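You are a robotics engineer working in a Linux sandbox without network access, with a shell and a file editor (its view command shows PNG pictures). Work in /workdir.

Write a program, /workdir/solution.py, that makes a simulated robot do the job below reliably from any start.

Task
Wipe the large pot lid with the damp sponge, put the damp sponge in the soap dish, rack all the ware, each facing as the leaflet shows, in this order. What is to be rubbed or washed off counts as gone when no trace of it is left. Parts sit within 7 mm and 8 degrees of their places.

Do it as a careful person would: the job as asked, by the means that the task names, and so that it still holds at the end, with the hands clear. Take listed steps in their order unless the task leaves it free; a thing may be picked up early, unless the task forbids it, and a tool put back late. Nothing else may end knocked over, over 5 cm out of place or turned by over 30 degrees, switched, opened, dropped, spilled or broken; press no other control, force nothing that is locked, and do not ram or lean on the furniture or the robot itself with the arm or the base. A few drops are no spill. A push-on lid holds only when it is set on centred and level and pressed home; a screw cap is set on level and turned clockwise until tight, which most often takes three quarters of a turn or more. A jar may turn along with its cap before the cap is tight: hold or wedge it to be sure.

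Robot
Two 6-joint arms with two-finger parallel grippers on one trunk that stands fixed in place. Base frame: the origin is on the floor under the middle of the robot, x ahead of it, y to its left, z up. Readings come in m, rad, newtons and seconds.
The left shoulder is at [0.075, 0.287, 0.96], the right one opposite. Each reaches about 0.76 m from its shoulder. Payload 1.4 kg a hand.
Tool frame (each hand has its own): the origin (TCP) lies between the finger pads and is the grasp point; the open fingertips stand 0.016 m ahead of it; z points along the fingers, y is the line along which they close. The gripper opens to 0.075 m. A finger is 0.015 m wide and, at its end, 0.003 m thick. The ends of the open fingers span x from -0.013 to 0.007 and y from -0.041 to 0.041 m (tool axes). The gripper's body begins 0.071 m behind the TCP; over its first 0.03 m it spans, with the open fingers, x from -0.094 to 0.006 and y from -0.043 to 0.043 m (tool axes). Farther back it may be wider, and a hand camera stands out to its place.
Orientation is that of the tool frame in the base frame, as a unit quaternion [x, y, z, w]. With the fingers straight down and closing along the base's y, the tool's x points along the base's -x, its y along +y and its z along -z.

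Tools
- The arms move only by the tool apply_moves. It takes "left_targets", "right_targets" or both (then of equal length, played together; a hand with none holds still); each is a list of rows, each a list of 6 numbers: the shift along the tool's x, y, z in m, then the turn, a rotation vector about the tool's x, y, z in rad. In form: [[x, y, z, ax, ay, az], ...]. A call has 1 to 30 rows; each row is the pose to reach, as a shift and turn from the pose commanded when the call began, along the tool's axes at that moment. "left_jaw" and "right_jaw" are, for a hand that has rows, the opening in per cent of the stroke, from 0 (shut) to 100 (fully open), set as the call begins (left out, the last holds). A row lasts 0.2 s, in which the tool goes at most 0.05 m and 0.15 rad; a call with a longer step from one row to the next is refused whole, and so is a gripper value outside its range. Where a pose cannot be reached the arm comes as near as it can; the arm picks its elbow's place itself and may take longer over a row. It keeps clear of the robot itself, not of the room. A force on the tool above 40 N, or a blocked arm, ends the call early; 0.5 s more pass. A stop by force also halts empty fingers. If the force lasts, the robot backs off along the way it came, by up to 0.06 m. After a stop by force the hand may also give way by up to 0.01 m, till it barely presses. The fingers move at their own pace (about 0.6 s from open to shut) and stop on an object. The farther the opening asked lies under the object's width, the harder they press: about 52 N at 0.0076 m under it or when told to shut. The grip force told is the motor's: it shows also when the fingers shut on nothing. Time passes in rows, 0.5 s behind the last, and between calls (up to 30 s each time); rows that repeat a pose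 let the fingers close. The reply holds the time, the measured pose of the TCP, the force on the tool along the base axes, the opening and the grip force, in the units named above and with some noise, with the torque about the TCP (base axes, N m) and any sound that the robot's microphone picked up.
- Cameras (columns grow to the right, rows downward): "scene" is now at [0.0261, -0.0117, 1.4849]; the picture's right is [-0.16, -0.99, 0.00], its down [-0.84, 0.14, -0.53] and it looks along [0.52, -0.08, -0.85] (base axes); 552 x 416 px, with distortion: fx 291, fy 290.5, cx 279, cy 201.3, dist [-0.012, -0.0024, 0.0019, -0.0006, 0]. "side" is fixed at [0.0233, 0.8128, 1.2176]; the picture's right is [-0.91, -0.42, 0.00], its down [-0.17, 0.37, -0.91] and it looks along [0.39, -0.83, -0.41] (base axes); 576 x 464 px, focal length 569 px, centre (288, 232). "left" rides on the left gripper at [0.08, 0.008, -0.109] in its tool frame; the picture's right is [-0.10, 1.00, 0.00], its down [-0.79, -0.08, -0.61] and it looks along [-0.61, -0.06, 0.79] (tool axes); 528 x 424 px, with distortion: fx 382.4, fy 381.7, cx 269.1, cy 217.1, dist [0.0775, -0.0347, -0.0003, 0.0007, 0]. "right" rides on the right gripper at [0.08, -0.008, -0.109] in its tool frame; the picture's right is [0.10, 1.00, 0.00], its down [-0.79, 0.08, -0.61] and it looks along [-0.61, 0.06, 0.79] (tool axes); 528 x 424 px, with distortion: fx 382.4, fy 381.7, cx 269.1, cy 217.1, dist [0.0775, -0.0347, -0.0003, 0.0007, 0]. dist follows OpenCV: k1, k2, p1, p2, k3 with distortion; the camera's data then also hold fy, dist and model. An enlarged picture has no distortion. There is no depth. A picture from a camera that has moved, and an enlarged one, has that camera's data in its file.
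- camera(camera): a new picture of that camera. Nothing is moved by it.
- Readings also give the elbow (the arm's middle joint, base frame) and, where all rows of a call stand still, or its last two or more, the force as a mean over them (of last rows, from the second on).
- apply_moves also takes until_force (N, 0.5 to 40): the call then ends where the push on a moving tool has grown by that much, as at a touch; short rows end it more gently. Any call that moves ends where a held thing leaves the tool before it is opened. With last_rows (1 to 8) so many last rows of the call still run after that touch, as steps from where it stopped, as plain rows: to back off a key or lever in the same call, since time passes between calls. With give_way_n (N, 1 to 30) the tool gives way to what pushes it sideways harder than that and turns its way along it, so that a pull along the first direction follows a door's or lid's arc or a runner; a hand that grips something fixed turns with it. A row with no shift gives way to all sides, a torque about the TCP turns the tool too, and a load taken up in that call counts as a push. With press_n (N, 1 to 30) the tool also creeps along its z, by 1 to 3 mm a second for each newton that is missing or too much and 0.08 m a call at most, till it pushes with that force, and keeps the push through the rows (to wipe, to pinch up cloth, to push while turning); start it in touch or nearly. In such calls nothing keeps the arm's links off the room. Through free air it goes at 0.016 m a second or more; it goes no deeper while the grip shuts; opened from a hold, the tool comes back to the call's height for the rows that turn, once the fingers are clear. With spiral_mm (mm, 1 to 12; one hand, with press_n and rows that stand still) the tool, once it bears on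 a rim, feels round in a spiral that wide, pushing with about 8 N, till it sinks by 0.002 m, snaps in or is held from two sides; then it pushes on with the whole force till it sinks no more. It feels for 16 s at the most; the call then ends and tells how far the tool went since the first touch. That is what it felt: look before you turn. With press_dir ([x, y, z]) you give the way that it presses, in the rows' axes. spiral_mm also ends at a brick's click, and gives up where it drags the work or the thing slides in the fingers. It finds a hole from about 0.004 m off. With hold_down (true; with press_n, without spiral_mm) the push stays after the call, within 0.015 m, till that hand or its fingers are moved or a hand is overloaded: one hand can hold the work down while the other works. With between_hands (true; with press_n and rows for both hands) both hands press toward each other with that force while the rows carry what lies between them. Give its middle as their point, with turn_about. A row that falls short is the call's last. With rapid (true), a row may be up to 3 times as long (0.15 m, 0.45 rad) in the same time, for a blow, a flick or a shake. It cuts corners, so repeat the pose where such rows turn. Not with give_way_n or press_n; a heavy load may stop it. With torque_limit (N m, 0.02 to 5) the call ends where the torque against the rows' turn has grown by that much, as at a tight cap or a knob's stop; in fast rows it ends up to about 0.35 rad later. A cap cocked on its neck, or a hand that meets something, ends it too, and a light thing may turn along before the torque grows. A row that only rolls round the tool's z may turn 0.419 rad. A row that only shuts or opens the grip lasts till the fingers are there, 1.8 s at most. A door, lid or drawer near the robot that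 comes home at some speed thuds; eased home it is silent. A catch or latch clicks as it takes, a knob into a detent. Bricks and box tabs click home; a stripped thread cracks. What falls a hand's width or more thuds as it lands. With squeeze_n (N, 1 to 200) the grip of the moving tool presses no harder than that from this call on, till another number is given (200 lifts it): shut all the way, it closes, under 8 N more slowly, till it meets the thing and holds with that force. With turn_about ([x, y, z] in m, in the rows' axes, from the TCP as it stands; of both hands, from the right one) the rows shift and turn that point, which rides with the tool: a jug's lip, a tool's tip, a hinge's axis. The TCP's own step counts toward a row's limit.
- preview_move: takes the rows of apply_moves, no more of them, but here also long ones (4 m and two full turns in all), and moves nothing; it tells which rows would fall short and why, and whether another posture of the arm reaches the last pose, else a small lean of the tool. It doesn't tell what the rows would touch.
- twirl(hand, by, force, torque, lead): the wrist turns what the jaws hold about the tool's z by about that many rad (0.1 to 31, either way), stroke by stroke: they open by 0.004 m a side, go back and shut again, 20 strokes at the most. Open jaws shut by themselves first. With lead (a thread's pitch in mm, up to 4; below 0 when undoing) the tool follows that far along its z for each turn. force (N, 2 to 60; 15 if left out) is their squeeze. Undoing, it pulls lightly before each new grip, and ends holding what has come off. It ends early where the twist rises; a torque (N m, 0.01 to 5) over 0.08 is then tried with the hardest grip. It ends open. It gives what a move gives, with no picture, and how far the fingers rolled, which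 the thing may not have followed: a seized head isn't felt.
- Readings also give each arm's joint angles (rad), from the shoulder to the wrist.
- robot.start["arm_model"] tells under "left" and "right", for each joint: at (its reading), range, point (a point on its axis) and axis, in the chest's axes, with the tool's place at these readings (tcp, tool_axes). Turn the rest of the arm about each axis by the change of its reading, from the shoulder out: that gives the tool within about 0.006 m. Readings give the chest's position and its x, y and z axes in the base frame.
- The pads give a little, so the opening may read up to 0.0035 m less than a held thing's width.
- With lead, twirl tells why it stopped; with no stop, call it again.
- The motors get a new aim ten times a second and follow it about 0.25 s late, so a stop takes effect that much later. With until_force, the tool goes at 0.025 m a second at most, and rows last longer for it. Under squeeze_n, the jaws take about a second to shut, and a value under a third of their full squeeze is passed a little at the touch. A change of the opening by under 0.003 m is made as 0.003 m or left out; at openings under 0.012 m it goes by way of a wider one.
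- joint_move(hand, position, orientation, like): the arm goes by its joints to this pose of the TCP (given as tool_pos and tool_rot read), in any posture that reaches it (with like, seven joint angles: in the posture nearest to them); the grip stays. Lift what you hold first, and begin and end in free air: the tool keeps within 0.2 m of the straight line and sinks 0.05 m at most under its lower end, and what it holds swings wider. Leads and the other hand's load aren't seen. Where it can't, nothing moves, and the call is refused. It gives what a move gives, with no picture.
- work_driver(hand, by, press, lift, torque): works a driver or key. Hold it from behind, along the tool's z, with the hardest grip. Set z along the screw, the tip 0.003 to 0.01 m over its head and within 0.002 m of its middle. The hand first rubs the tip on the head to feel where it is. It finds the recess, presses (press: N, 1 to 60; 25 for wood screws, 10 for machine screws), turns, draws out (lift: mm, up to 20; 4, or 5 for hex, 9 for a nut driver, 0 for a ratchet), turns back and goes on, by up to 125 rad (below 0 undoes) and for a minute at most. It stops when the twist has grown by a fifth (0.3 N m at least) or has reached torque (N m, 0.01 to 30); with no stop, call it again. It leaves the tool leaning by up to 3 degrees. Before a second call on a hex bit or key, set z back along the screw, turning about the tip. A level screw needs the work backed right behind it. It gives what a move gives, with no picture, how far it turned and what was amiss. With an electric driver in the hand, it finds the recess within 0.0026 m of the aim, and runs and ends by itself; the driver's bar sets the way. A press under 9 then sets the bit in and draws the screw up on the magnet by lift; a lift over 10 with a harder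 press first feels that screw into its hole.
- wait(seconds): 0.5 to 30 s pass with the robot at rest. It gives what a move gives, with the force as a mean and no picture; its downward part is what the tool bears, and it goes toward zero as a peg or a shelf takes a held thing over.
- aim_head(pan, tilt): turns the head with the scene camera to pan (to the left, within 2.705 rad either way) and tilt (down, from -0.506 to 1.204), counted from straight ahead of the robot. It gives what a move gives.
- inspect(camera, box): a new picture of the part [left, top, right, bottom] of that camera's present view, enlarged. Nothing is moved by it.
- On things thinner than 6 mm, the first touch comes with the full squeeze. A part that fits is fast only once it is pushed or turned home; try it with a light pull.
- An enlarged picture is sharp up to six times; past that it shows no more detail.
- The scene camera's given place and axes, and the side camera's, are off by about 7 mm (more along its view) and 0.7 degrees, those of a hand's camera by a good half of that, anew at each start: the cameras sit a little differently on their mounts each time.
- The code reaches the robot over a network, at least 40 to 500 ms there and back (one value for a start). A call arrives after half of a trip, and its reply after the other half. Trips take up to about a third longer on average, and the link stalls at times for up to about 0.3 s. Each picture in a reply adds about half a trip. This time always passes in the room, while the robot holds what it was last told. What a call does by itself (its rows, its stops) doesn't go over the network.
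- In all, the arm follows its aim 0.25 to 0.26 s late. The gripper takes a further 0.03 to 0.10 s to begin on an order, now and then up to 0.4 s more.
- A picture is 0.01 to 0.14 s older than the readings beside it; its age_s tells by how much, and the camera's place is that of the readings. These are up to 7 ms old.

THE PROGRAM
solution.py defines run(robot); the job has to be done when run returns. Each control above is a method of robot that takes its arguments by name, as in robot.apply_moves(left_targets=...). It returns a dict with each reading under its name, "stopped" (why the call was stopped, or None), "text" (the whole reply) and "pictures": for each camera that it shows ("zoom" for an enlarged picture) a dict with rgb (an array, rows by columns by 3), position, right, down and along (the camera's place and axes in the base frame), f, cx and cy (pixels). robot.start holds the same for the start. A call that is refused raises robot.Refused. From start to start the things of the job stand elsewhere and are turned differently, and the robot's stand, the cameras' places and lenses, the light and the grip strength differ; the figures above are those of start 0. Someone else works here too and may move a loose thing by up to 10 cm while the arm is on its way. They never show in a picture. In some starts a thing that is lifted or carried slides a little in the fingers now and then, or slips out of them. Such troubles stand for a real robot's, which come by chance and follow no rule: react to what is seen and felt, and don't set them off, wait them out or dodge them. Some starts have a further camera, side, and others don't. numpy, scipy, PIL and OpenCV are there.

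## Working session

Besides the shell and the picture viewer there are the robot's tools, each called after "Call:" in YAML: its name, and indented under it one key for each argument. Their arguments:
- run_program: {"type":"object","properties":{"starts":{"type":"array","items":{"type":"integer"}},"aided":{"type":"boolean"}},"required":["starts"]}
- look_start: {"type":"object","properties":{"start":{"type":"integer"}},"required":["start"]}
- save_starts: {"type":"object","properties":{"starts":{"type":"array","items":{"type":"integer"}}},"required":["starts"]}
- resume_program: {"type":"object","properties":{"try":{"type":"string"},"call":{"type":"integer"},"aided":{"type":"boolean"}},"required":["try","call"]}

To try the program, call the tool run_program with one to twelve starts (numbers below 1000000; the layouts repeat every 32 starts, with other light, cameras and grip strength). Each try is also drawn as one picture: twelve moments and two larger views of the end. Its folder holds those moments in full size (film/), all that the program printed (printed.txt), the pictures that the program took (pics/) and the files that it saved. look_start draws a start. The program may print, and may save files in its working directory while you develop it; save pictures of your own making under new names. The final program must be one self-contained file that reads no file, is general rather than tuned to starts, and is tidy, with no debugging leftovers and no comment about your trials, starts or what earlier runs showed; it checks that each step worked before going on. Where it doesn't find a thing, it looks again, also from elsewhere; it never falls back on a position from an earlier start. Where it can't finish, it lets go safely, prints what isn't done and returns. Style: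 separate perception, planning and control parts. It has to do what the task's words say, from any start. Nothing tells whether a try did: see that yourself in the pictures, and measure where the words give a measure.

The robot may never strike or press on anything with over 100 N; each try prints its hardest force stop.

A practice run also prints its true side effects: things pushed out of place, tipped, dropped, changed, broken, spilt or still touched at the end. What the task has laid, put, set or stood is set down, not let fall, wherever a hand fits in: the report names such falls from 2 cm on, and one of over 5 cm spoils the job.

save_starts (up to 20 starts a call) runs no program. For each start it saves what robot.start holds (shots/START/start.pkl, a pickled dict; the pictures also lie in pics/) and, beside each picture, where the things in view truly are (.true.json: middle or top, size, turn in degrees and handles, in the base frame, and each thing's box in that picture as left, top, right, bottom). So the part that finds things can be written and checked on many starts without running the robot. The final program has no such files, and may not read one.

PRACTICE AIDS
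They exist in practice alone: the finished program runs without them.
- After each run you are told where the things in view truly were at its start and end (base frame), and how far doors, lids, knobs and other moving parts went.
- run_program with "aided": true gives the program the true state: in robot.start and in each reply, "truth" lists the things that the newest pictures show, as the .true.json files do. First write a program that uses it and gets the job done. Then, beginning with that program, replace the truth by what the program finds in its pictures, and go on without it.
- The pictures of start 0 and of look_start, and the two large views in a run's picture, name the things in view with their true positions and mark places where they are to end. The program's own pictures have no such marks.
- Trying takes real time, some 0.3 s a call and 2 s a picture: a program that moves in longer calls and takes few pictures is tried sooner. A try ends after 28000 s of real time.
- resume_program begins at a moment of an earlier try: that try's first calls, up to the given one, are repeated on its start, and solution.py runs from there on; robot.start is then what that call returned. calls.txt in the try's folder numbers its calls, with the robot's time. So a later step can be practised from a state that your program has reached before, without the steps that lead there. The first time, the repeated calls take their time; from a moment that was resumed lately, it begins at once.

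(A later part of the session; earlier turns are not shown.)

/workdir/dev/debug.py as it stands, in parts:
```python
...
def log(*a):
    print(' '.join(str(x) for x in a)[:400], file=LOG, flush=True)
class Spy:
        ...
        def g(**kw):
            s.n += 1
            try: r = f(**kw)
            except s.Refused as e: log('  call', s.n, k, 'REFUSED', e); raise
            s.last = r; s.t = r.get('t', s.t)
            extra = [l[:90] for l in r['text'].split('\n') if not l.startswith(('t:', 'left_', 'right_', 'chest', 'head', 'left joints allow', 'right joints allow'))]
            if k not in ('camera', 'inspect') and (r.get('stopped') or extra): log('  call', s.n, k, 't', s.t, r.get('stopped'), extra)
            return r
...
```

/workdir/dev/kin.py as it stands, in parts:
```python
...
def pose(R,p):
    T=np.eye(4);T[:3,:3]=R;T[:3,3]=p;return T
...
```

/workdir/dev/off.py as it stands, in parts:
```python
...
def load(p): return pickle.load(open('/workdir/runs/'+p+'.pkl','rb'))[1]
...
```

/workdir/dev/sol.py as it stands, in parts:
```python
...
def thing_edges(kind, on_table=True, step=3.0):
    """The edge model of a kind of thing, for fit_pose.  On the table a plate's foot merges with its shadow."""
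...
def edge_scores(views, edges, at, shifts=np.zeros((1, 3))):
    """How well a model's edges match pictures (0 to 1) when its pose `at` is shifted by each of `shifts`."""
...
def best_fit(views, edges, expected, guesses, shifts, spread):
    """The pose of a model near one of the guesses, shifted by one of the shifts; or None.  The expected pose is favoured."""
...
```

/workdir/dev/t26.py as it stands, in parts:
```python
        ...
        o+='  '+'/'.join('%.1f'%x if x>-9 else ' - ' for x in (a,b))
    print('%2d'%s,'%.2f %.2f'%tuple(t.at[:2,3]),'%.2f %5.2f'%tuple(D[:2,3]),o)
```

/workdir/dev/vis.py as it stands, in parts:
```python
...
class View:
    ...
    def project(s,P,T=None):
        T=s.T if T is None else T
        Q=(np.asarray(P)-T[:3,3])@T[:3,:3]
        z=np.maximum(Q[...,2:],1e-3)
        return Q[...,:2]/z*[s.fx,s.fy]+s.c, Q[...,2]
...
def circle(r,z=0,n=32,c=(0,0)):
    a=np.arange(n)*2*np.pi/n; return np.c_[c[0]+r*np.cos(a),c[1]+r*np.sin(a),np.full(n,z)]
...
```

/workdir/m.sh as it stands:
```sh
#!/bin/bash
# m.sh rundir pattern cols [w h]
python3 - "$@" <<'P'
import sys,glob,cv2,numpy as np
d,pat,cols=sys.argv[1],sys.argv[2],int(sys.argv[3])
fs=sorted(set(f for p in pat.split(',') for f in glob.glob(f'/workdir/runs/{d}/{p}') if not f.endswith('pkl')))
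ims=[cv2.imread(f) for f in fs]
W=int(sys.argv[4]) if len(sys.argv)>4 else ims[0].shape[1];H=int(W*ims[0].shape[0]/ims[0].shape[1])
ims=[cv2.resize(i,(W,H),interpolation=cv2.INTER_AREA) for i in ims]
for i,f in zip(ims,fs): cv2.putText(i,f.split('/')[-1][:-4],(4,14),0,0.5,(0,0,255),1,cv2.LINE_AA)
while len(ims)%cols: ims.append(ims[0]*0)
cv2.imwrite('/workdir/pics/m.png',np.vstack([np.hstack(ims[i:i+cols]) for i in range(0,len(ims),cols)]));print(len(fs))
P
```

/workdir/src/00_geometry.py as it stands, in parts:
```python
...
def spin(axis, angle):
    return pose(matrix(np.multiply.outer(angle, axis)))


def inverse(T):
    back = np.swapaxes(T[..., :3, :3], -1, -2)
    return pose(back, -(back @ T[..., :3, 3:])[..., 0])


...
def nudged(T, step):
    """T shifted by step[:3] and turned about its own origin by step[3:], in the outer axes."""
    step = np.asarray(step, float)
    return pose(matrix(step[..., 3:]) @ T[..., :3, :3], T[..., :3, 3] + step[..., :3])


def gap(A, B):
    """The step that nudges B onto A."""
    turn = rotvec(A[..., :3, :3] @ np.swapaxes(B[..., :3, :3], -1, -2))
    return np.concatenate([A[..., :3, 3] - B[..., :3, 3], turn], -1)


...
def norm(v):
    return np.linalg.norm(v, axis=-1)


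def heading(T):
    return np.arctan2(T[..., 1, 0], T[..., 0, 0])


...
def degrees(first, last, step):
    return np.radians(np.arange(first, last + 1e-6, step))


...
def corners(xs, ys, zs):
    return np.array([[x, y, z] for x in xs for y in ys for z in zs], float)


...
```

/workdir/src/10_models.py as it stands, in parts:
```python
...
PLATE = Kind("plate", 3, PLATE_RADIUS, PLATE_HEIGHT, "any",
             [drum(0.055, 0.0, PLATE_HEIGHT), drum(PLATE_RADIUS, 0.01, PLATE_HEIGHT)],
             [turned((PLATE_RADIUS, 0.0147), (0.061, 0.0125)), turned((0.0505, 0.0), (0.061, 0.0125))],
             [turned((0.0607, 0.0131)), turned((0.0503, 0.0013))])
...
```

```bash
cd /workdir && sed -n 354,355p runs/035_start23/calls.txt | cut -c1-400; for d in runs/034_* runs/035_*; do grep -n -B4 -A1 'left the tool' $d/log.txt | grep -v 'fit \|sighted' | cut -c1-130 | sed "s|^|${d#runs/} |" ; done | grep -v '^\S* --' | grep 'lifted\|left the tool\|MOVE' | cut -c1-150 | head -70
```

```text
354 547.3 s apply_moves
355 547.4 s camera
034_start10 270-  lifted cutlery cup open 56.3 F [ 0.3  0.8 -1.5] miss [-2.2  0.3  0.8 -0.2  7.9  1.5] [] t 1300 c864 w2838 p159
034_start10 271:  call 865 apply_moves t 1304.1 stopped in row 12 (right hand): the held thing left the tool; the commanded pose is now the me
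034_start2 380-  lifted cutlery cup open 57.0 F [ 0.1 -0.2 -1.4] miss [-1.5  0.2 -0.5  5.3  9.3 -9.3] [] t 1626 c1189 w3111 p92
034_start2 381:  call 1190 apply_moves t 1630.6 stopped in row 15 (right hand): the held thing left the tool; the commanded pose is now the m
034_start7 82-  lifted large lid open 29.0 F [ 0.   0.9 -3.1] miss [-1.6 -1.6 -0.8 -3.7 -3.9 -4.9] [] t 506 c316 w1791 p22
034_start7 83:  call 317 apply_moves t 508.5 stopped in row 5 (left hand): the held thing left the tool; the commanded pose is now the measur
034_start7 227-MOVE left small lid [397.1 390.4  -0. ] to [656.7 113.5  89. ] merit 2.31 lean 39 t 1068 c751 w2494 p121
034_start7 231:  call 766 apply_moves t 1095.3 stopped in row 7 (left hand): the held thing left the tool; the commanded pose is now the meas
034_start7 232-  lifted small lid open 0.0 F [-0.5 -0.1 -0.1] miss [ 0.2  0.2  7.1 -1.7 -6.  -1.7] [] t 1096 c767 w2514 p122
034_start7 237-MOVE left small lid [390.7 389.6  -0. ] to [656.7 113.5  89. ] merit 2.31 lean 39 t 1106 c790 w2536 p124
034_start7 241:  call 805 apply_moves t 1132.5 stopped in row 6 (left hand): the held thing left the tool; the commanded pose is now the meas
034_start7 242-  lifted small lid open 0.0 F [0.1 1.1 0.7] miss [ -0.5  -0.7   4.  -13.5  10.6   3.9] [] t 1134 c806 w2554 p125
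035_start12 93-  lifted plate open 2.1 F [ 0.7  0.3 -1.2] miss [-1.  -0.3 -0.5  1.   9.1 -4.6] [] t 416 c325 w486 p42
035_start12 94:  call 326 apply_moves t 420.3 stopped in row 15 (left hand): the held thing left the tool; the commanded pose is now the measu
035_start13 102-  lifted plate open 2.2 F [ 0.1  0.5 -1.7] miss [-0.5  0.2 -4.6  0.4 20.1 -7.2] [] t 454 c321 w541 p45
035_start13 103:  call 322 apply_moves t 456.6 stopped in row 7 (right hand): the held thing left the tool; the commanded pose is now the meas
035_start14 79-  lifted plate open 2.0 F [ 0.8 -0.5 -2. ] miss [ -0.5   0.   -1.8   1.6  11.1 -12.8] [] t 356 c231 w413 p36
035_start14 80:  call 232 apply_moves t 361.1 stopped in row 23 (left hand): the held thing left the tool; the commanded pose is now the measu
035_start15 192-  lifted bowl open 62.1 F [-0.3 -0.4 -1. ] miss [-3.1  0.7 -2.3  6.8 13.9 -6.9] [] t 957 c603 w1135 p77
035_start15 193:  call 604 apply_moves t 961.6 stopped in row 11 (right hand): the held thing left the tool; the commanded pose is now the mea
035_start15 294:  call 898 apply_moves t 1391.8 stopped in row 12 (right hand): the held thing left the tool; the commanded pose is now the me
035_start17 196-  lifted cutlery cup open 55.9 F [ 0.1  0.6 -1.2] miss [-1.   0.9 -1.6 11.8  8.8 -9.5] [] t 924 c595 w1306 p165
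035_start17 197:  call 596 apply_moves t 927.8 stopped in row 14 (right hand): the held thing left the tool; the commanded pose is now the mea
035_start19 27-MOVE left large lid [419.9 312.3   0. ] to [681.   54.9 104. ] merit 2.96 lean 39 t 172 c96 w227 p21
035_start19 31:  call 111 apply_moves t 200.8 stopped in row 7 (left hand): the held thing left the tool; the commanded pose is now the measur
035_start19 32-  lifted large lid open 0.0 F [ 0.3  0.9 -1.2] miss [-3.7 -2.3  3.8 -2.1 14.9  3.9] [] t 202 c112 w247 p21
035_start19 187-  lifted plate open 2.1 F [-0.6  1.2 -1.5] miss [-3.2  1.1 -0.8  7.9  9.8 -4.7] [] t 975 c634 w1350 p198
035_start19 188:  call 635 apply_moves t 982.4 stopped in row 13 (right hand): the held thing left the tool; the commanded pose is now the mea
035_start23 93:  call 251 apply_moves t 375.8 stopped in row 3 (left hand): the held thing left the tool; the commanded pose is now the measur
035_start23 125-  lifted plate open 2.2 F [ 1.1  1.3 -1.2] miss [ -1.   -2.6   0.7 -16.4   4.2   2.9] [] t 544 c353 w704 p59
035_start23 126:  call 354 apply_moves t 547.3 stopped in row 13 (left hand): the held thing left the tool; the commanded pose is now the meas
035_start23 144:  call 405 apply_moves t 604.0 stopped in row 1 (right hand): the held thing left the tool; the commanded pose is now the meas
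```

```bash
cd /workdir && for d in runs/035_*; do grep -B7 -A3 'do not get round' $d/log.txt | grep -v 'SAVED\|^survey\|^--' | cut -c1-140 | sed "s|^|${d#runs/035_start} |" ; done | grep -v ' out \| in \|ated' | head -70; echo; cat runs/035_*/log.txt | grep 'shut plate' | awk '{print $4}' | sort -n | tr '\n' ' '; echo;  cat runs/035_*/log.txt | grep 'lifted plate' | awk '{print $4}' | sort -n | tr '\n' ' '
```

```text
12    fit ying plate 0.85 [-0.  -3.2  0.8 -5.7 -2.   0. ] d047
12    fit ying plate 0.90 [ 0.4  1.1 -0.7 -1.5  0.  -0. ] d048
12   shut plate open 4.8 F [ 0.4 -0.2  1.3] miss [  3.3  -2.3   6.  -11.6 -31.2  -3.4] [] t 573 c448 w712 p56
12    fit ying plate 0.92 [ 5.3 -4.8  0.4  0.5  1.6 -0. ] d049
12   shut plate open 3.4 F [-0.6 -0.6  0.9] miss [  1.7  -0.7   1.4   1.2 -10.3  -0.5] [] t 584 c459 w722 p57
12    fit ying plate 0.91 [ 8.9 -7.   0.4  0.5  1.9  0. ] d050
12   shut plate open 3.6 F [-0.6  0.1  0. ] miss [  3.4  -0.9   5.7  -7.5 -32.3   2.9] [] t 596 c470 w733 p57
12 TROUBLE the fingers do not get round the plate t 596 c471 w733 p57 <lambda>>rack_one>carry>take>grasp
12    at plate [ 727.  -536.4    0. ] 0
12    fit ying plate 0.83 [ 0.6 -3.3 -0.2 -4.7 -1.  -0. ] d053
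12    fit ying plate 0.89 [-1.4 -3.8 -0.8 -0.1 -2.7  0. ] d054
12   shut plate open 0.0 F [0.  0.  0.5] miss [  1.4   0.1   1.7  -4.3 -14.1  -0.9] [] t 629 c505 w782 p62
12    fit ying plate 0.78 [  4.5  -3.9   2.7 -12.9  -5.1   0. ] d055
12   shut plate open 0.0 F [-0.4  1.   0.1] miss [-0.6 -1.  -1.1  1.8  5.4 -1.5] [] t 640 c517 w791 p62
12    fit ying plate 0.80 [ 3.  -2.1 -0.6  5.6 -2.3  0. ] d056
12   shut plate open 3.4 F [-0.1 -0.6  0.2] miss [  2.1  -0.3   2.5  -3.  -13.1   0.7] [] t 650 c526 w799 p62
12 TROUBLE the fingers do not get round the plate t 651 c527 w799 p62 <lambda>>rack_one>carry>take>grasp
12    at plate [ 749.1 -544.3    0. ] 1
12    fit ying plate 0.78 [ 2.7 -2.5 -2.8  2.   1.1  0. ] d102
12 TROUBLE the fingers do not get round the plate t 993 c857 w1338 p89 <lambda>>rack_one>carry>take>grasp
12 MOVE left plate [449.9 155.2   0. ] to [567.  115.7  88.7] merit 2.22 lean 63 t 1009 c881 w1360 p93
23    at plate [442.4 415.1  -0. ] 0
23 MOVE right plate [442.4 415.1  -0. ] to [640.2 134.9  88.7] merit 2.05 lean 63 t 484 c312 w634 p54
23    fit ying plate 0.80 [-1.2  1.3 -0.4 -1.1  4.2  0. ] d040
23    fit ying plate 0.76 [ 0.2  1.2  2.3  1.  -3.4  0. ] d041
23 TROUBLE the fingers do not get round the plate t 506 c323 w652 p54 <lambda>>rack_one>carry>take>grasp
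23 MOVE left plate [443.2 417.4  -0. ] to [640.2 134.9  88.7] merit 1.86 lean 63 t 522 c339 w686 p58
25 MOVE right plate [363.3 396.1  -0. ] to [491.6  76.4  88.7] merit 2.28 lean 63 t 537 c318 w698 p53
25    fit ying plate 0.76 [ 1.3 -3.1 -2.1 -1.9  1.8  0. ] d030
25    fit ying plate 0.77 [-1.1  2.9  0.4 -2.9  6.2  0. ] d031
25 TROUBLE the fingers do not get round the plate t 570 c329 w717 p53 <lambda>>rack_one>carry>take>grasp
25 MOVE right plate [363.3 396.1  -0. ] to [491.6  76.4  88.7] merit 2.28 lean 63 t 589 c353 w749 p57
25    fit ying plate 0.81 [-2.8  1.4 -1.3 -1.4  8.6  0. ] d034
25    fit ying plate 0.75 [ 0.7  1.   1.9  2.  -1.5 -0. ] d035
25   shut plate open 0.0 F [-0.3  0.3  0.8] miss [ 0.5  0.9  2.3 10.2 -5.1  0.4] [] t 627 c367 w773 p58
25    fit ying plate 0.61 [  3.    4.3   2.  -10.5 -12.   -0. ] d036
25   shut plate open 3.1 F [ 0.1  0.1 -0.9] miss [-0.7  0.5  1.  12.  -2.4  4.3] [] t 640 c377 w784 p58
25    fit ying plate 0.75 [ 3.1  7.8 -0.6  2.9  7.2 -0. ] d037
25   shut plate open 2.9 F [ 0.   0.3 -0.4] miss [-0.2  0.6  1.6 10.7 -7.  -5.6] [] t 654 c387 w795 p58
25 TROUBLE the fingers do not get round the plate t 655 c388 w796 p58 <lambda>>rack_one>carry>take>grasp
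25    at plate [367.3 422.4  -0. ] 1

0.0 0.0 0.0 1.9 2.9 3.1 3.4 3.4 3.6 4.6 4.8 4.8 4.9 5.0 5.1 5.1 5.1 5.2 5.3 5.6 5.7 5.8 5.8 5.8 5.9 5.9 6.0 6.1 6.1 6.1 6.1 6.2 6.2 6.2 6.2 6.3 6.3 6.4 6.4 6.4 6.5 6.5 6.5 6.5 6.5 6.5 6.5 6.5 6.5 6.6 6.6 6.6 6.6 6.7 6.7 6.7 6.7 6.7 6.7 6.7 6.7 6.7 6.7 6.7 6.7 6.8 6.8 6.9 7.0 7.0 7.0 
1.9 1.9 1.9 2.0 2.0 2.0 2.0 2.1 2.1 2.1 2.1 2.1 2.1 2.1 2.1 2.1 2.2 2.2 2.2 2.2 2.2 2.2 2.2 2.2 2.2 2.2 2.2 2.2 2.2 2.2 2.2 2.2 2.2 2.2 2.3 2.3 2.3 2.3 2.3 2.3 2.4 2.4 3.3 4.1 4.2 4.3 4.3 4.3 4.3 4.7 5.3 5.4 
```

```bash
cd /workdir && mkdir -p runs/tmp && rm -f runs/tmp/*; for n in 048 049 054 055; do cp runs/035_start12/d${n}_*.jpg runs/tmp/a$n.jpg; done; for n in 031 035 036 037; do cp runs/035_start25/d${n}_*.jpg runs/tmp/b$n.jpg; done; ./m.sh tmp '*.jpg' 4 528; cat dev/pinch.py | head -50
```

```text
8
def trial(w, hand, thing, slope, depth, mode, far):
    arm = w.arms[hand]; tips = shift(0, 0, -FINGER_TIP)
    g = tool_pose((-0.061, 0.0, 0.0135), 0.0, np.pi / 2 - np.radians(slope), np.array([-np.pi / 2, np.pi / 2])) @ tips
    gs = (spins_of(PLATE)[:, None] @ g).reshape(-1, 4, 4)
    pl = w.site.planner(hand, (thing,)); ways = ways_to_take(thing.at @ gs)
    home = np.array([0.52, 0.33, 0]) - thing.at[:3, 3]
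    sc = merits(pl, ways, 0.016) - 0.3 * norm(arm.calibration.joints(ways[:, 0])[0] - arm.q) + 5 * ways[:, 3, :3, 2] @ home
    grasp = gs[sc.argmax()]
    if far or norm(gap(thing.at @ grasp, arm.at)[3:]) > 0.2:
        w.go(hand, ways_to_take(thing.at @ grasp)[0], 0.016); w.look_closely(hand, thing, 0.03)
        arm.follow(ways_to_take(thing.at @ grasp)[1:3], 0.1)
    else:
        w.look_closely(hand, thing, 0.03); arm.follow(ways_to_take(thing.at @ grasp)[2:3], 0.1)
    arm.settle(0.0015); w.look_closely(hand, thing, 0.006)
    T = thing.at @ grasp @ shift(0, 0, depth / 1000)
    arm.follow([T @ shift(0, 0, -0.025), T], 0.04); arm.settle()
    planned = (inverse(arm.at) @ thing.at @ grasp)[:3, 3] * 1000
    v = arm.look(); at = sight_lying(v, thing, 0.004)
    seen = (inverse(arm.at) @ at @ grasp)[:3, 3] * 1000 if at is not None else None
    before = arm.at
    if mode == 'a': arm.grip(0.0, 15.0)
    elif mode == 'c': arm.grip(0.0, 5.0)
    else: arm.grip(0.0035, 200)
    o1 = arm.opening; pushed = (inverse(before) @ arm.at)[:3, 3] * 1000
    msg = ''
    if o1 > 0.0008:
        arm.follow([shift(0, 0, 0.07) @ T], 0.05); o2 = arm.opening; arm.grip(0.0, 50.0); o3 = arm.opening
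        v = arm.look(); v.at = arm.calibration.mount()
        hold = grasp @ shift(0, 0, FINGER_TIP); hold = nudged(hold, np.r_[0, 0, 0, np.cross(hold[:3, 2], Z) / np.cos(np.radians(slope)) * np.radians(slope)]) @ tips
        pin = shift(0, 0, 0.008); steps = np.arange(-0.012, 0.0121, 0.001)
        at = best_fit(v, PLATE, pin @ spin(X, degrees(-24, 24, 2)) @ inverse(pin) @ inverse(hold), corners(steps[6:-6], (-.001, 0, .001), steps), (0.008, 0.001, 0.008, 0.05, 0.02, 0.03))
        if at is not None:
            c = carried(at, [[0, 0, FLANGE_Z]])[0]
            msg = 'overlap %.1f tilt %.1f side %.1f' % ((FINGER_TIP - (norm(c - pin[:3, 3]) + 0.008 - PLATE_RADIUS)) * 1000, np.degrees(np.arcsin(at[2, 2])), c[0] * 1000)
        msg = 'lifted %.1f %.1f ' % (o2 * 1000, o3 * 1000) + msg
        arm.anchor(); arm.follow([T], 0.05); msg += ' back %.1f' % (arm.opening * 1000)
    arm.grip(0.016); arm.follow([T @ shift(0, 0, -0.05)], 0.06); arm.anchor()
    log('TRIAL', slope, depth, mode, 'plan', planned, 'seen', seen, 'shut %.1f' % (o1 * 1000), pushed, msg, 'merit %.1f' % sc.max())
def go(w):
    thing = max(w.site.loose(PLATE), key=lambda t: t.at[1, 3])
    todo = [(s, d, m) for s in (27, 30, 36, 42) for m in 'ab' for d in (-3, 0, 3)] + [(30, 7, 'a'), (36, 0, 'c'), (36, 7, 'a')]
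    far = True
    for s, d, m in todo:
        try: trial(w, 'left', thing, s, d, m, far); far = False
        except Trouble as e:
            log('T', s, d, m, e); w.free_hands(); w.survey(); far = True; thing = max(w.site.loose(PLATE), key=lambda t: t.at[1, 3])
def run(robot):
    w = resume(robot, '029_start0/c173'); guarded(w, lambda: go(w))
```

View /workdir/pics/m.png

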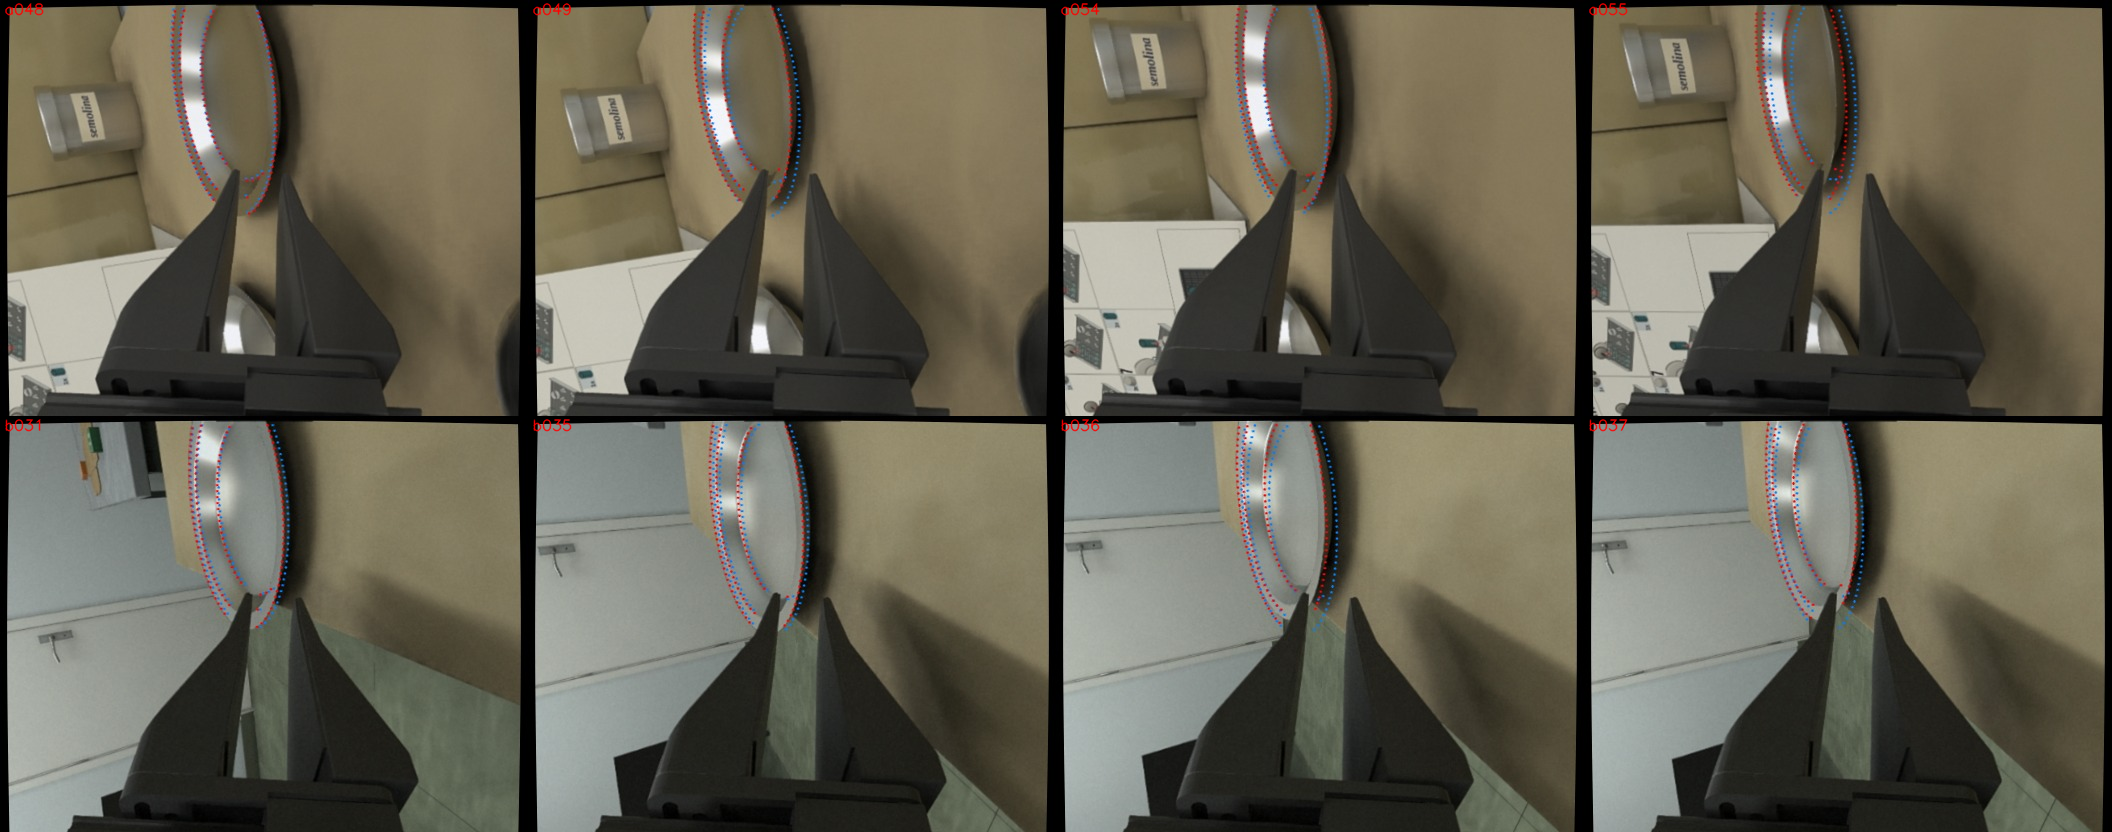

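```bash
cd /workdir/dev && cat >> off.py <<'E'
def unpacked(d):
    v = View.__new__(View); v.rgb = cv2.imdecode(d['jpg'], 1); v.hidden = cv2.imdecode(d['hidden'], 0); v.focal, v.centre, v.at = d['focal'], d['centre'], d['at']
    v.height, v.width = v.hidden.shape; v.told = v.at; v.smooth = cv2.GaussianBlur(v.rgb.astype(np.float32), (0, 0), 0.7); return v
def drawn(view, models, colours=None):
    im = view.rgb[:, :, ::-1].copy()
    for k, (edges, at) in enumerate(models):
        at = inverse(at) @ view.at; _, p, n = edges(view, at)
        for u in view.project(p[::2], at)[0]: cv2.circle(im, (int(u[0] * 16), int(u[1] * 16)), 10, colours[k] if colours else (0, 0, 255), -1, cv2.LINE_AA, 4)
    return im
def sheet(ims,cols,name='m'):
    h,w=ims[0].shape[:2];ims=[cv2.resize(i,(w,h)) for i in ims]
    while len(ims)%cols: ims.append(ims[0]*0)
    cv2.imwrite('/workdir/pics/%s.png'%name,np.vstack([np.hstack(ims[i:i+cols]) for i in range(0,len(ims),cols)]))
E
cat > t37.py <<'E'
from off import *
fs=sorted(glob.glob('../runs/035_*/d*_yingplate.pkl'));print(len(fs));ims=[];rows=[]
for f in fs:
    d=pickle.load(open(f,'rb'));v=unpacked(d['views'][0]);g=d['guess'];e=thing_edges(PLATE)
    t0=time.time()
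    ray=g[:3,3]-v.at[:3,3];ax=np.cross(Z,ray);ax/=norm(ax)
    g0=pose(None,g[:3,3])@spin(Z,heading(g))
    guesses=nudged(g,np.outer(degrees(-3,3,1),np.r_[0,0,0,ax]))
    steps=np.linspace(-0.02,0.02,29)
    at=best_fit([v],e,g,guesses,corners(steps,steps,np.arange(-0.008,0.0081,0.001)),(0.005,0.005,0.004,0.015,0.015,0.001))
    s0=edge_scores([v],e,d['at'])[0];s1=edge_scores([v],e,at)[0]
    rows.append((s0,s1,np.degrees(gap(at,g0)[3:]@ax)))
    if abs(s1-s0)>0.02 or s1<0.75:
        print(f[17:-14],'%.2f %.2f'%(s0,s1),gap(at,d['at'])*1000,'%.1f'%(time.time()-t0))
        ims.append(cv2.resize(drawn(v,[(e,d['at']),(e,at)],[(255,128,0),(0,0,255)])[:260,110:420],None,fx=1.3,fy=1.3))
rows=np.array(rows);print(np.percentile(rows,(5,25,50,75,95),axis=0))
sheet(ims[:15],5)
E
python3 t37.py; cd ..; cat runs/034_*/log.txt runs/035_*/log.txt | grep 'shut plate\|lifted plate' | awk '{if($1=="lifted") print s, $4; else s=$4}' | sort -n | awk '{printf "%s>%s ", $1,$2}'
```

```text
131
12/d027 0.74 0.74 [ 0.22  0.24 -0.31  1.13  0.51  0.  ] 0.7
13/d019 0.74 0.74 [ 1.17  0.92 -1.02  2.35 -1.95  0.03] 0.6
13/d030 0.66 0.67 [ 0.53  0.1  -0.19  1.55  0.98  0.  ] 0.6
14/d027 0.73 0.77 [ 0.22  0.15 -0.56 -0.78  2.4  -0.  ] 0.7
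14/d054 0.71 0.66 [-0.97  0.38 -0.01  2.72 11.39  0.04] 0.2
15/d020 0.74 0.74 [-0.63 -0.79  0.54 -4.32  0.74 -0.05] 0.6
15/d038 0.72 0.74 [-0.11 -0.01 -0.07 -0.01  1.18  0.  ] 0.6
15/d041 0.73 0.72 [ 1.23  0.75 -1.07  4.78 -0.77 -0.02] 0.6
19/d020 0.74 0.75 [ 0.12  0.21 -0.19  1.63  1.57  0.  ] 0.6
19/d060 0.73 0.74 [ 1.22  0.83 -1.03  3.23 -1.51 -0.06] 0.6
19/d082 0.74 0.74 [ 0.23  0.22 -0.24  0.4   0.17 -0.  ] 0.6
22/d055 0.74 0.74 [ 0.76 -1.16 -0.83 -3.99 -1.41 -0.  ] 0.7
23/d041 0.75 0.75 [ 0.05  0.08 -0.03  0.1  -0.45 -0.  ] 0.6
24/d057 0.82 0.59 [ -5.43   5.13  -2.33   3.22 -44.47   0.18] 0.6
25/d015 0.75 0.73 [ 1.37  1.26 -1.2   3.67 -2.3  -0.07] 0.6
25/d026 0.74 0.74 [-0.15  0.06  0.03  0.36  0.44  0.  ] 0.7
25/d036 0.60 0.75 [ 2.98  5.67 -1.74  0.83  9.07 -0.04] 0.8
25/d037 0.74 0.74 [-0.01  0.12 -0.06  0.17  0.55  0.  ] 0.7
25/d040 0.76 0.74 [ 0.05  0.05 -0.09  0.07  0.46  0.  ] 0.8
25/d041 0.75 0.74 [ 0.95  0.67 -0.41  2.62 -1.81 -0.02] 0.8
25/d042 0.73 0.74 [-0.11 -0.05  0.08  0.53  0.27 -0.  ] 0.6
26/d052 0.73 0.73 [ 0.94 -1.46 -1.03 -4.03 -1.54 -0.02] 0.6
[[ 0.73  0.74 -1.09]
 [ 0.77  0.76 -0.49]
 [ 0.8   0.79 -0.27]
 [ 0.84  0.84 -0.09]
 [ 0.89  0.89  0.19]]
5.6>2.1 5.7>2.1 5.7>2.2 5.7>2.3 5.8>1.9 5.8>2.0 5.8>2.0 5.8>2.2 5.8>4.3 5.9>1.9 5.9>2.0 5.9>2.1 6.0>2.1 6.1>1.9 6.1>1.9 6.1>2.1 6.1>2.1 6.1>2.2 6.1>2.2 6.1>2.3 6.1>2.4 6.1>4.2 6.1>4.3 6.2>1.9 6.2>2.0 6.2>2.2 6.2>2.2 6.2>2.2 6.2>2.3 6.2>4.1 6.3>2.0 6.3>2.1 6.4>2.1 6.4>2.2 6.4>2.2 6.4>2.2 6.4>2.2 6.4>2.3 6.4>2.3 6.4>5.9 6.5>1.9 6.5>1.9 6.5>2.0 6.5>2.0 6.5>2.0 6.5>2.1 6.5>2.1 6.5>2.2 6.5>2.2 6.5>2.2 6.5>2.2 6.5>2.2 6.5>2.2 6.5>2.2 6.5>2.3 6.5>4.5 6.6>2.0 6.6>2.3 6.6>2.4 6.6>2.4 6.6>5.4 6.7>2.1 6.7>2.1 6.7>2.2 6.7>2.2 6.7>2.2 6.7>2.2 6.7>2.2 6.7>2.2 6.7>2.3 6.7>2.3 6.7>2.4 6.7>3.5 6.7>4.3 6.7>5.3 6.8>2.2 6.8>2.2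 6.8>2.2 6.8>2.3 6.8>2.3 6.8>4.3 6.9>2.2 6.9>3.3 6.9>4.3 7.0>2.2 7.0>2.2 7.0>2.2 7.0>3.8 7.0>4.2 7.0>4.7 7.0>4.8 7.1>5.1 7.2>1.5 
```

View /workdir/pics/m.png

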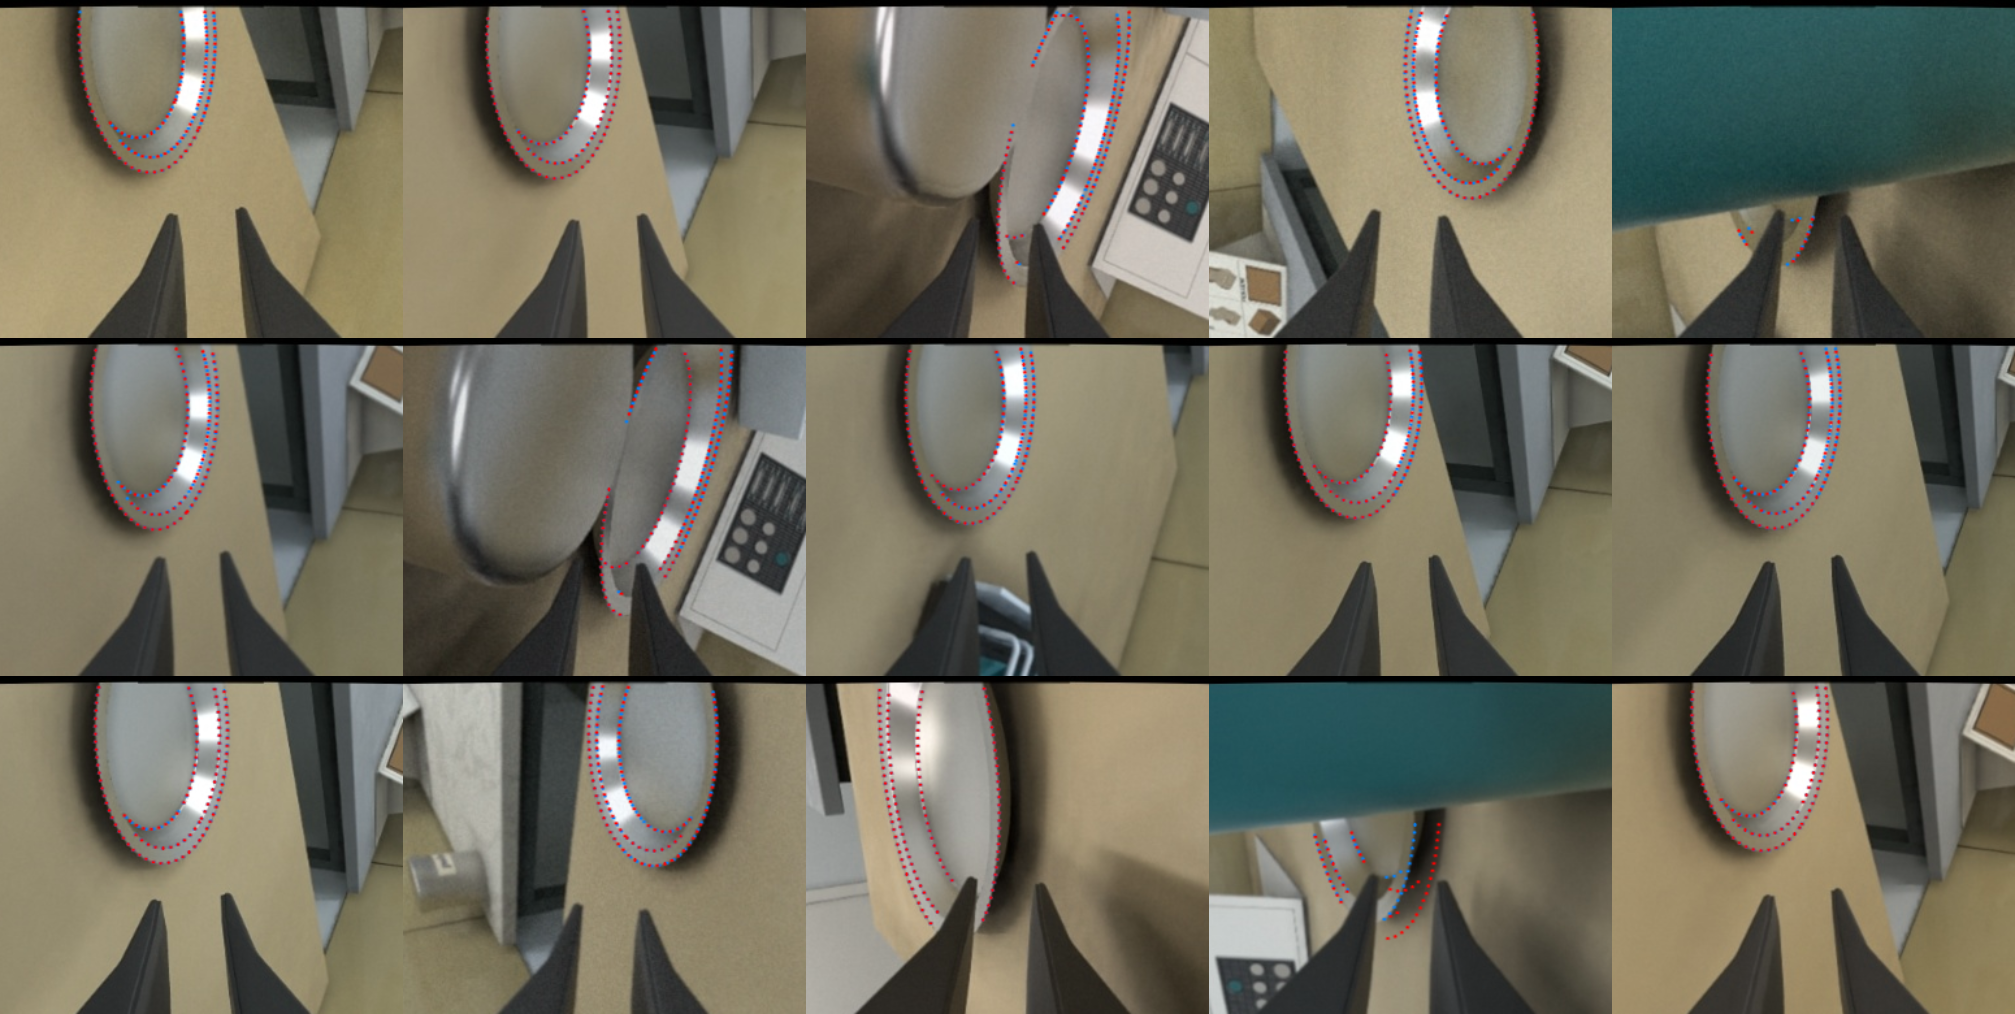

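```bash
cd /workdir && cat > dev/ins.py <<'E'
import sys,glob,re,collections
rows=[]
for f in sorted(glob.glob('/workdir/runs/%s_*/log.txt'%sys.argv[1])):
    cur=None;hand=''
    for l in open(f):
        if l.startswith('MOVE'): hand=l.split()[1]; to=l.split(' to ')[1].split(']')[0]
        m=re.match(r'  hover (.*?) open (\S+)',l)
        if m: cur=dict(s=f.split('start')[1][:-8],kind=m[1],open=m[2],hand=hand,ins=[],sight=None,fit='',to=to.strip('[ ').split()[0],out='');rows.append(cur)
        if cur is None: continue
        if l.startswith('   sighted'): cur['sight']=' '.join(l.split()[1:])[:34]
        if l.startswith('   fit held'): cur['fit']=' '.join(l[l.index('[')-5:].split())
        m=re.match(r"  in .*\['(.*?)'\]",l)
        if m: cur['ins'].append(round(float(m[1])))
        if l.startswith('  out'): cur['out']='ok'
        if 'NOT SEATED' in l: cur['out']='NOT SEATED'
rows=[r for r in rows if r['sight'] is not None]
c=collections.Counter((r['kind'],bool(r['sight']),r['out']) for r in rows if r['ins'])
for k in sorted(c): print(k,c[k])
for r in rows:
    if r['kind'] in sys.argv[2:] or 'bad' in sys.argv[2:] and (r['out']!='ok' or max(r['ins'])>7): print(r['s'],r['kind'][:7],r['hand'][0],r['to'],r['open'],r['fit'],'|',r['sight'],'|',r['ins'],r['out'])
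E
python3 dev/ins.py 035 plate | cut -c1-150
```

```text
('bowl', False, '') 16
('bowl', False, 'ok') 15
('bowl', True, '') 3
('bowl', True, 'ok') 21
('cutlery cup', False, '') 1
('cutlery cup', False, 'ok') 10
('large lid', False, '') 1
('large lid', False, 'ok') 12
('plate', False, '') 18
('plate', False, 'NOT SEATED') 1
('plate', False, 'ok') 23
('plate', True, '') 9
('plate', True, 'ok') 9
('small lid', False, 'ok') 12
('tumbler', False, 'ok') 25
('tumbler', True, 'ok') 11
12 plate l 667.4 2.1 0.52 [ 7.3 3.9 -3.6 -49.2 103.7 -6.4] d036 |  | [3, 16] 
12 plate l 667.4 2.3 0.56 [ 4.9 -0.7 3.8 5.9 53. 4.9] d038 |  | [2, 9, 11] NOT SEATED
12 plate r 617.2 2.0 0.51 [ -5.8 -4. -5.2 40.7 -50.7 -6. ] d061 |  | [14] 
12 plate r 617.2 2.3 0.58 [ 0.3 0.6 -2. -17.5 -0.7 7.5] d063 |  | [14] 
12 plate r 617.2 2.3 0.56 [-0.1 0. -1.4 -3.4 -0.3 0.6] d065 |  | [15] 
12 plate r 617.2 2.3 0.61 [ 1.8 0.4 7. 3.5 53.3 -3.2] d067 |  | [10, 3, 24] 
12 plate l 617.2 2.3 0.68 [ -3.1 -3.2 -4.1 44.1 -51. -9.5] d076 |  | [11, 7, 24] 
12 plate l 617.2 2.6 0.72 [ 3.2 1.5 -1.5 -23.1 0.7 -6.2] d078 |  | [10, 6, 25] 
12 plate l 617.2 2.6 0.73 [ 2.1 0.1 0.6 -2.2 -0.4 -4.7] d080 | 0.81 458 [ 1.8 5.4 -2.7 -12.5 4.8  | [10, 7, 29] 
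12 plate l 617.2 2.6 0.68 [ 6.1 -0.5 -1.3 8. 52.5 -2.3] d082 | 0.82 508 [-1.4 -1.8 1.3 3.6 -5.4 - | [12, 7, 20] 
12 plate l 617.2 4.7 0.70 [ 1.6 -17.7 -8.1 262.3 54.9 2.7] d090 |  | [] 
12 plate l 617.2 4.7 0.80 [ 0.1 -0.1 1.7 3.2 1.1 -1.1] d091 | 0.91 362 [ 0.3 0.8 0.4 -4.8 -2.3 - | [14] 
12 plate l 617.2 5.0 0.78 [ -1.8 0.3 -0.7 -0.7 -46.9 -4.7] d093 | 0.94 268 [ 0.7 5.4 1.9 -15. 1.5 -1 | [13] 
12 plate l 617.2 5.0 0.77 [-0.9 0.1 1.1 -1. -0.4 1.2] d095 | 0.98 246 [ 0.4 4.3 1.8 -9.8 2.5 -0 | [13] 
12 plate l 567. 2.3 0.67 [ 2.2 -0.5 -6.7 4.6 51.4 -4.7] d107 |  | [2, 5, 5] ok
13 plate l 556.5 2.4 0.53 [ 5.5 4.7 -4.8 -56.1 52.9 -2.2] d021 |  | [4, 1, 4] ok
13 plate r 506.3 1.9 0.69 [ 2.1 1.7 -0.3 -21. 1. 1.9] d026 | 0.91 534 [ 1.5 -0.2 -0.3 -6. -0.5  | [2, 2, 3] ok
13 plate r 456.1 4.1 0.73 [ 0.1 14.8 -5.3 -221.9 -8.8 -12.2] d035 | 0.96 165 [-0.2 0.6 -1. -2.7 -3.7 - | [1, 7, 18] 
13 plate r 456.1 2.4 0.83 [ 5.4 -13.2 4.1 205.5 53.6 10.3] d037 | 0.88 325 [-1.7 1.3 -0.4 1.3 1.9 5. | [1, 2, 2] ok
14 plate r 622. 2.0 0.41 [ 4.3 -4.4 -1.9 64.9 51.4 3.9] d030 |  | [3, 5, 11] ok
14 plate r 572. 2.0 0.35 [ 0.1 -4.4 -1. 63.8 -1.8 4.5] d055 |  | [3, 2, 4] ok
14 plate r 522. 2.3 0.58 [ -2. 4.3 -0.1 -75.3 -51.7 -0.2] d060 | 0.95 152 [-0.6 1.2 -0.7 -1.9 -1.4  | [4, 6, 25] 
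14 plate r 522. 2.3 0.59 [ 1.1 0.1 -4.6 1.8 0.6 -1.7] d062 | 0.95 298 [-0. -1.1 -0.7 -1.6 -4.8  | [1, 2, 3] ok
15 plate l 586.2 1.9 0.34 [ 3.9 -5.1 3.9 51.5 51.5 8.5] d022 |  | [2, 2, 8] ok
15 plate r 536.1 1.9 0.46 [ 1.1 4.7 -2.2 -78.4 -4.7 -13.3] d027 | 0.91 534 [ 1. -1.8 -0.3 -6.3 -1.2  | [] 
15 plate r 536.1 1.9 0.51 [ 2.4 -0.2 2.3 -6.1 -1. -4.7] d028 | 0.92 477 [-0.4 1.8 1. -2.9 4.9 4.9 | [2, 1, 6] ok
15 plate l 486. 4.3 0.45 [ -7.6 9.8 -4.1 -122.6 -159.8 2.6] d043 |  | [3, 4, 5] ok
17 plate l 604.4 2.0 0.37 [-1.5 -1.1 -2.2 -3.5 0.3 0.7] d017 |  | [4, 11, 14] 
17 plate l 604.4 2.2 0.37 [ -0.4 -0.8 -2.3 -10.2 -1. 3. ] d019 | 0.81 185 [ 0.1 2.7 -0.1 -2. -6.7 2 | [3, 9, 10] ok
17 plate r 554.2 1.9 0.31 [ -0. 3.7 2. -72.8 -2.1 -5.6] d049 |  | [3, 2, 12] 
17 plate r 554.2 2.0 0.43 [ 19.1 4.7 -5.6 -47.3 211.1 -7.6] d051 |  | [3, 7, 6] ok
17 plate r 504. 2.2 0.59 [ 1.8 -3.5 -3.6 47.5 54.9 -5.6] d056 |  | [2, 2, 3] ok
19 plate l 541.1 2.3 0.49 [ 4.7 4.5 -4. -56.6 54.6 2.8] d023 |  | [2, 1, 4] ok
19 plate l 490.9 2.1 0.49 [ -3.4 3.6 -3.1 -46.7 0. -6.6] d062 |  | [2, 2, 4] ok
19 plate l 440.7 2.3 0.60 [ -0.5 3.8 -2.7 -53.1 -0.4 -3. ] d085 |  | [2, 2, 5] ok
20 plate l 561.7 2.1 0.65 [ 1.3 -0.8 -5.5 10. 51.3 -7.3] d017 | 0.88 806 [-0.3 -0.3 0.5 3.3 -1.8 1 | [3, 6, 5] ok
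20 plate l 511.6 2.1 0.58 [ -2.2 -5.2 -4.1 75.9 -54.1 2.4] d031 | 0.86 649 [-0.4 -1.6 0.1 2.1 -0.9 - | [4, 3, 4] ok
20 plate r 461.5 2.2 0.57 [-1.7 -3.9 -4.6 48.5 1. -1.8] d061 |  | [2, 4, 0] ok
22 plate l 583.6 5.3 0.45 [ -13.6 14.5 -4.1 -190.6 -153.9 19.9] d021 |  | [] 
22 plate l 583.6 5.3 0.41 [-1.2 -0.1 -2.5 -0.5 -4.2 -5.8] d022 |  | [8, 16] 
22 plate l 583.6 2.5 0.62 [ 7. -12.5 2.9 169.7 52.3 2.5] d024 |  | [2, 19] 
22 plate l 583.6 2.5 0.53 [-0.7 -0.1 0.6 5.2 -0.4 -5.8] d026 |  | [4, 9, 12] ok
22 plate r 533.5 2.2 0.49 [ -0.8 4.9 -2. -80.4 -3.4 -14. ] d051 | 0.93 521 [-0.9 0.4 0.5 -2.8 -2.4 1 | [] 
22 plate r 533.5 2.2 0.48 [ -1.1 -0.6 -1.6 6.3 -2.2 -10.2] d052 | 0.94 526 [-0.1 -0.8 -1.6 -4.8 -3.7 | [3, 7, 7] ok
22 plate r 483.3 2.2 0.57 [ 1.4 -4. -3. 51.7 -0.6 -6. ] d058 |  | [2, 3, 4] ok
23 plate l 640.2 2.1 0.44 [ -4.7 0.6 -1.7 17.4 -51.1 -1.1] d022 |  | [2, 14] 
23 plate l 640.2 2.4 0.48 [ 1.3 -0. 2.3 -0.1 0.3 8.9] d024 | 0.82 596 [ 0.1 2.8 -1.1 -0.8 2. 5. | [1, 10, 28] 
23 plate l 640.2 2.2 0.56 [ 3.5 0.7 -0.1 -12.9 0.5 -7.8] d026 | 0.89 713 [0.1 2.3 0.9 1.2 2.1 5.7] | [6, 7, 29] 
23 plate r 640.2 2.2 0.54 [-3.3 -4.9 -5. 60.9 0.1 3.4] d050 |  | [33] 
23 plate r 640.2 2.7 0.26 [ -1. -9.1 -0.1 125.5 0.4 -1.1] d052 |  | [3] 
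23 plate r 590.1 1.9 0.52 [-0.5 -3.7 -1.8 50.5 0.1 1. ] d077 |  | [2, 2, 28] 
23 plate r 590.1 2.2 0.50 [ 7.8 0.8 0.9 -8.4 54.2 -10. ] d079 |  | [2, 6, 18] 
23 plate r 590.1 2.2 0.54 [-1. 0.3 -0.2 -1.9 1.2 -0.6] d081 |  | [1, 1, 25] 
23 plate r 590.1 2.2 0.54 [ 1.3 0.1 -1. -11.2 0. 0.3] d083 |  | [2, 11, 13] 
23 plate l 590.1 2.1 0.63 [ -4. -0.1 -4.8 7.2 -52.4 -9.5] d091 |  | [2, 8, 9] ok
24 plate l 588.8 2.2 0.65 [ -3.6 -0.5 -3.9 13.6 -51.5 -11.1] d018 | 0.89 830 [ 0.6 1.1 -1.7 0.9 5.4 -1 | [5, 5, 6] ok
24 plate r 538.6 1.9 0.52 [ 1.1 -1.2 0.3 4.2 -0. -9.6] d047 |  | [2, 5, 3] ok
24 plate r 488.4 1.9 0.58 [ -5.4 -1.1 -0.8 -0.1 -52.9 -1.5] d058 |  | [3, 1, 3] ok
25 plate l 592. 2.0 0.45 [ 4.6 4.4 -0.6 -61.4 51.4 2.9] d017 |  | [2, 3, 4] ok
25 plate r 541.8 2.2 0.55 [ 0.4 -3.7 -3.6 55.5 1. -5.1] d022 |  | [2, 2, 3] ok
25 plate l 491.6 2.2 0.64 [ 1.5 4.3 -4.3 -51.1 1.3 9.3] d043 |  | [3, 4, 2] ok
26 plate l 601.5 2.1 0.38 [ 6.1 4.7 0.8 -67.6 52.5 -2.1] d017 |  | [] 
26 plate l 601.5 2.1 0.40 [ 0.7 -0.3 -1.5 10.5 -1.6 0.8] d018 |  | [2, 7, 8] ok
26 plate r 551.3 3.3 0.60 [ 6.6 -9.1 2.3 121.3 52.1 2.4] d048 |  | [] 
26 plate r 551.3 3.3 0.60 [ 1.9 -0.3 1.8 -7.1 -2.8 3.4] d049 |  | [5, 2, 2] ok
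26 plate r 501.1 2.1 0.53 [ 2.1 -4.1 -1.5 59.4 1.5 -4.5] d055 |  | [2, 2, 1] ok
```

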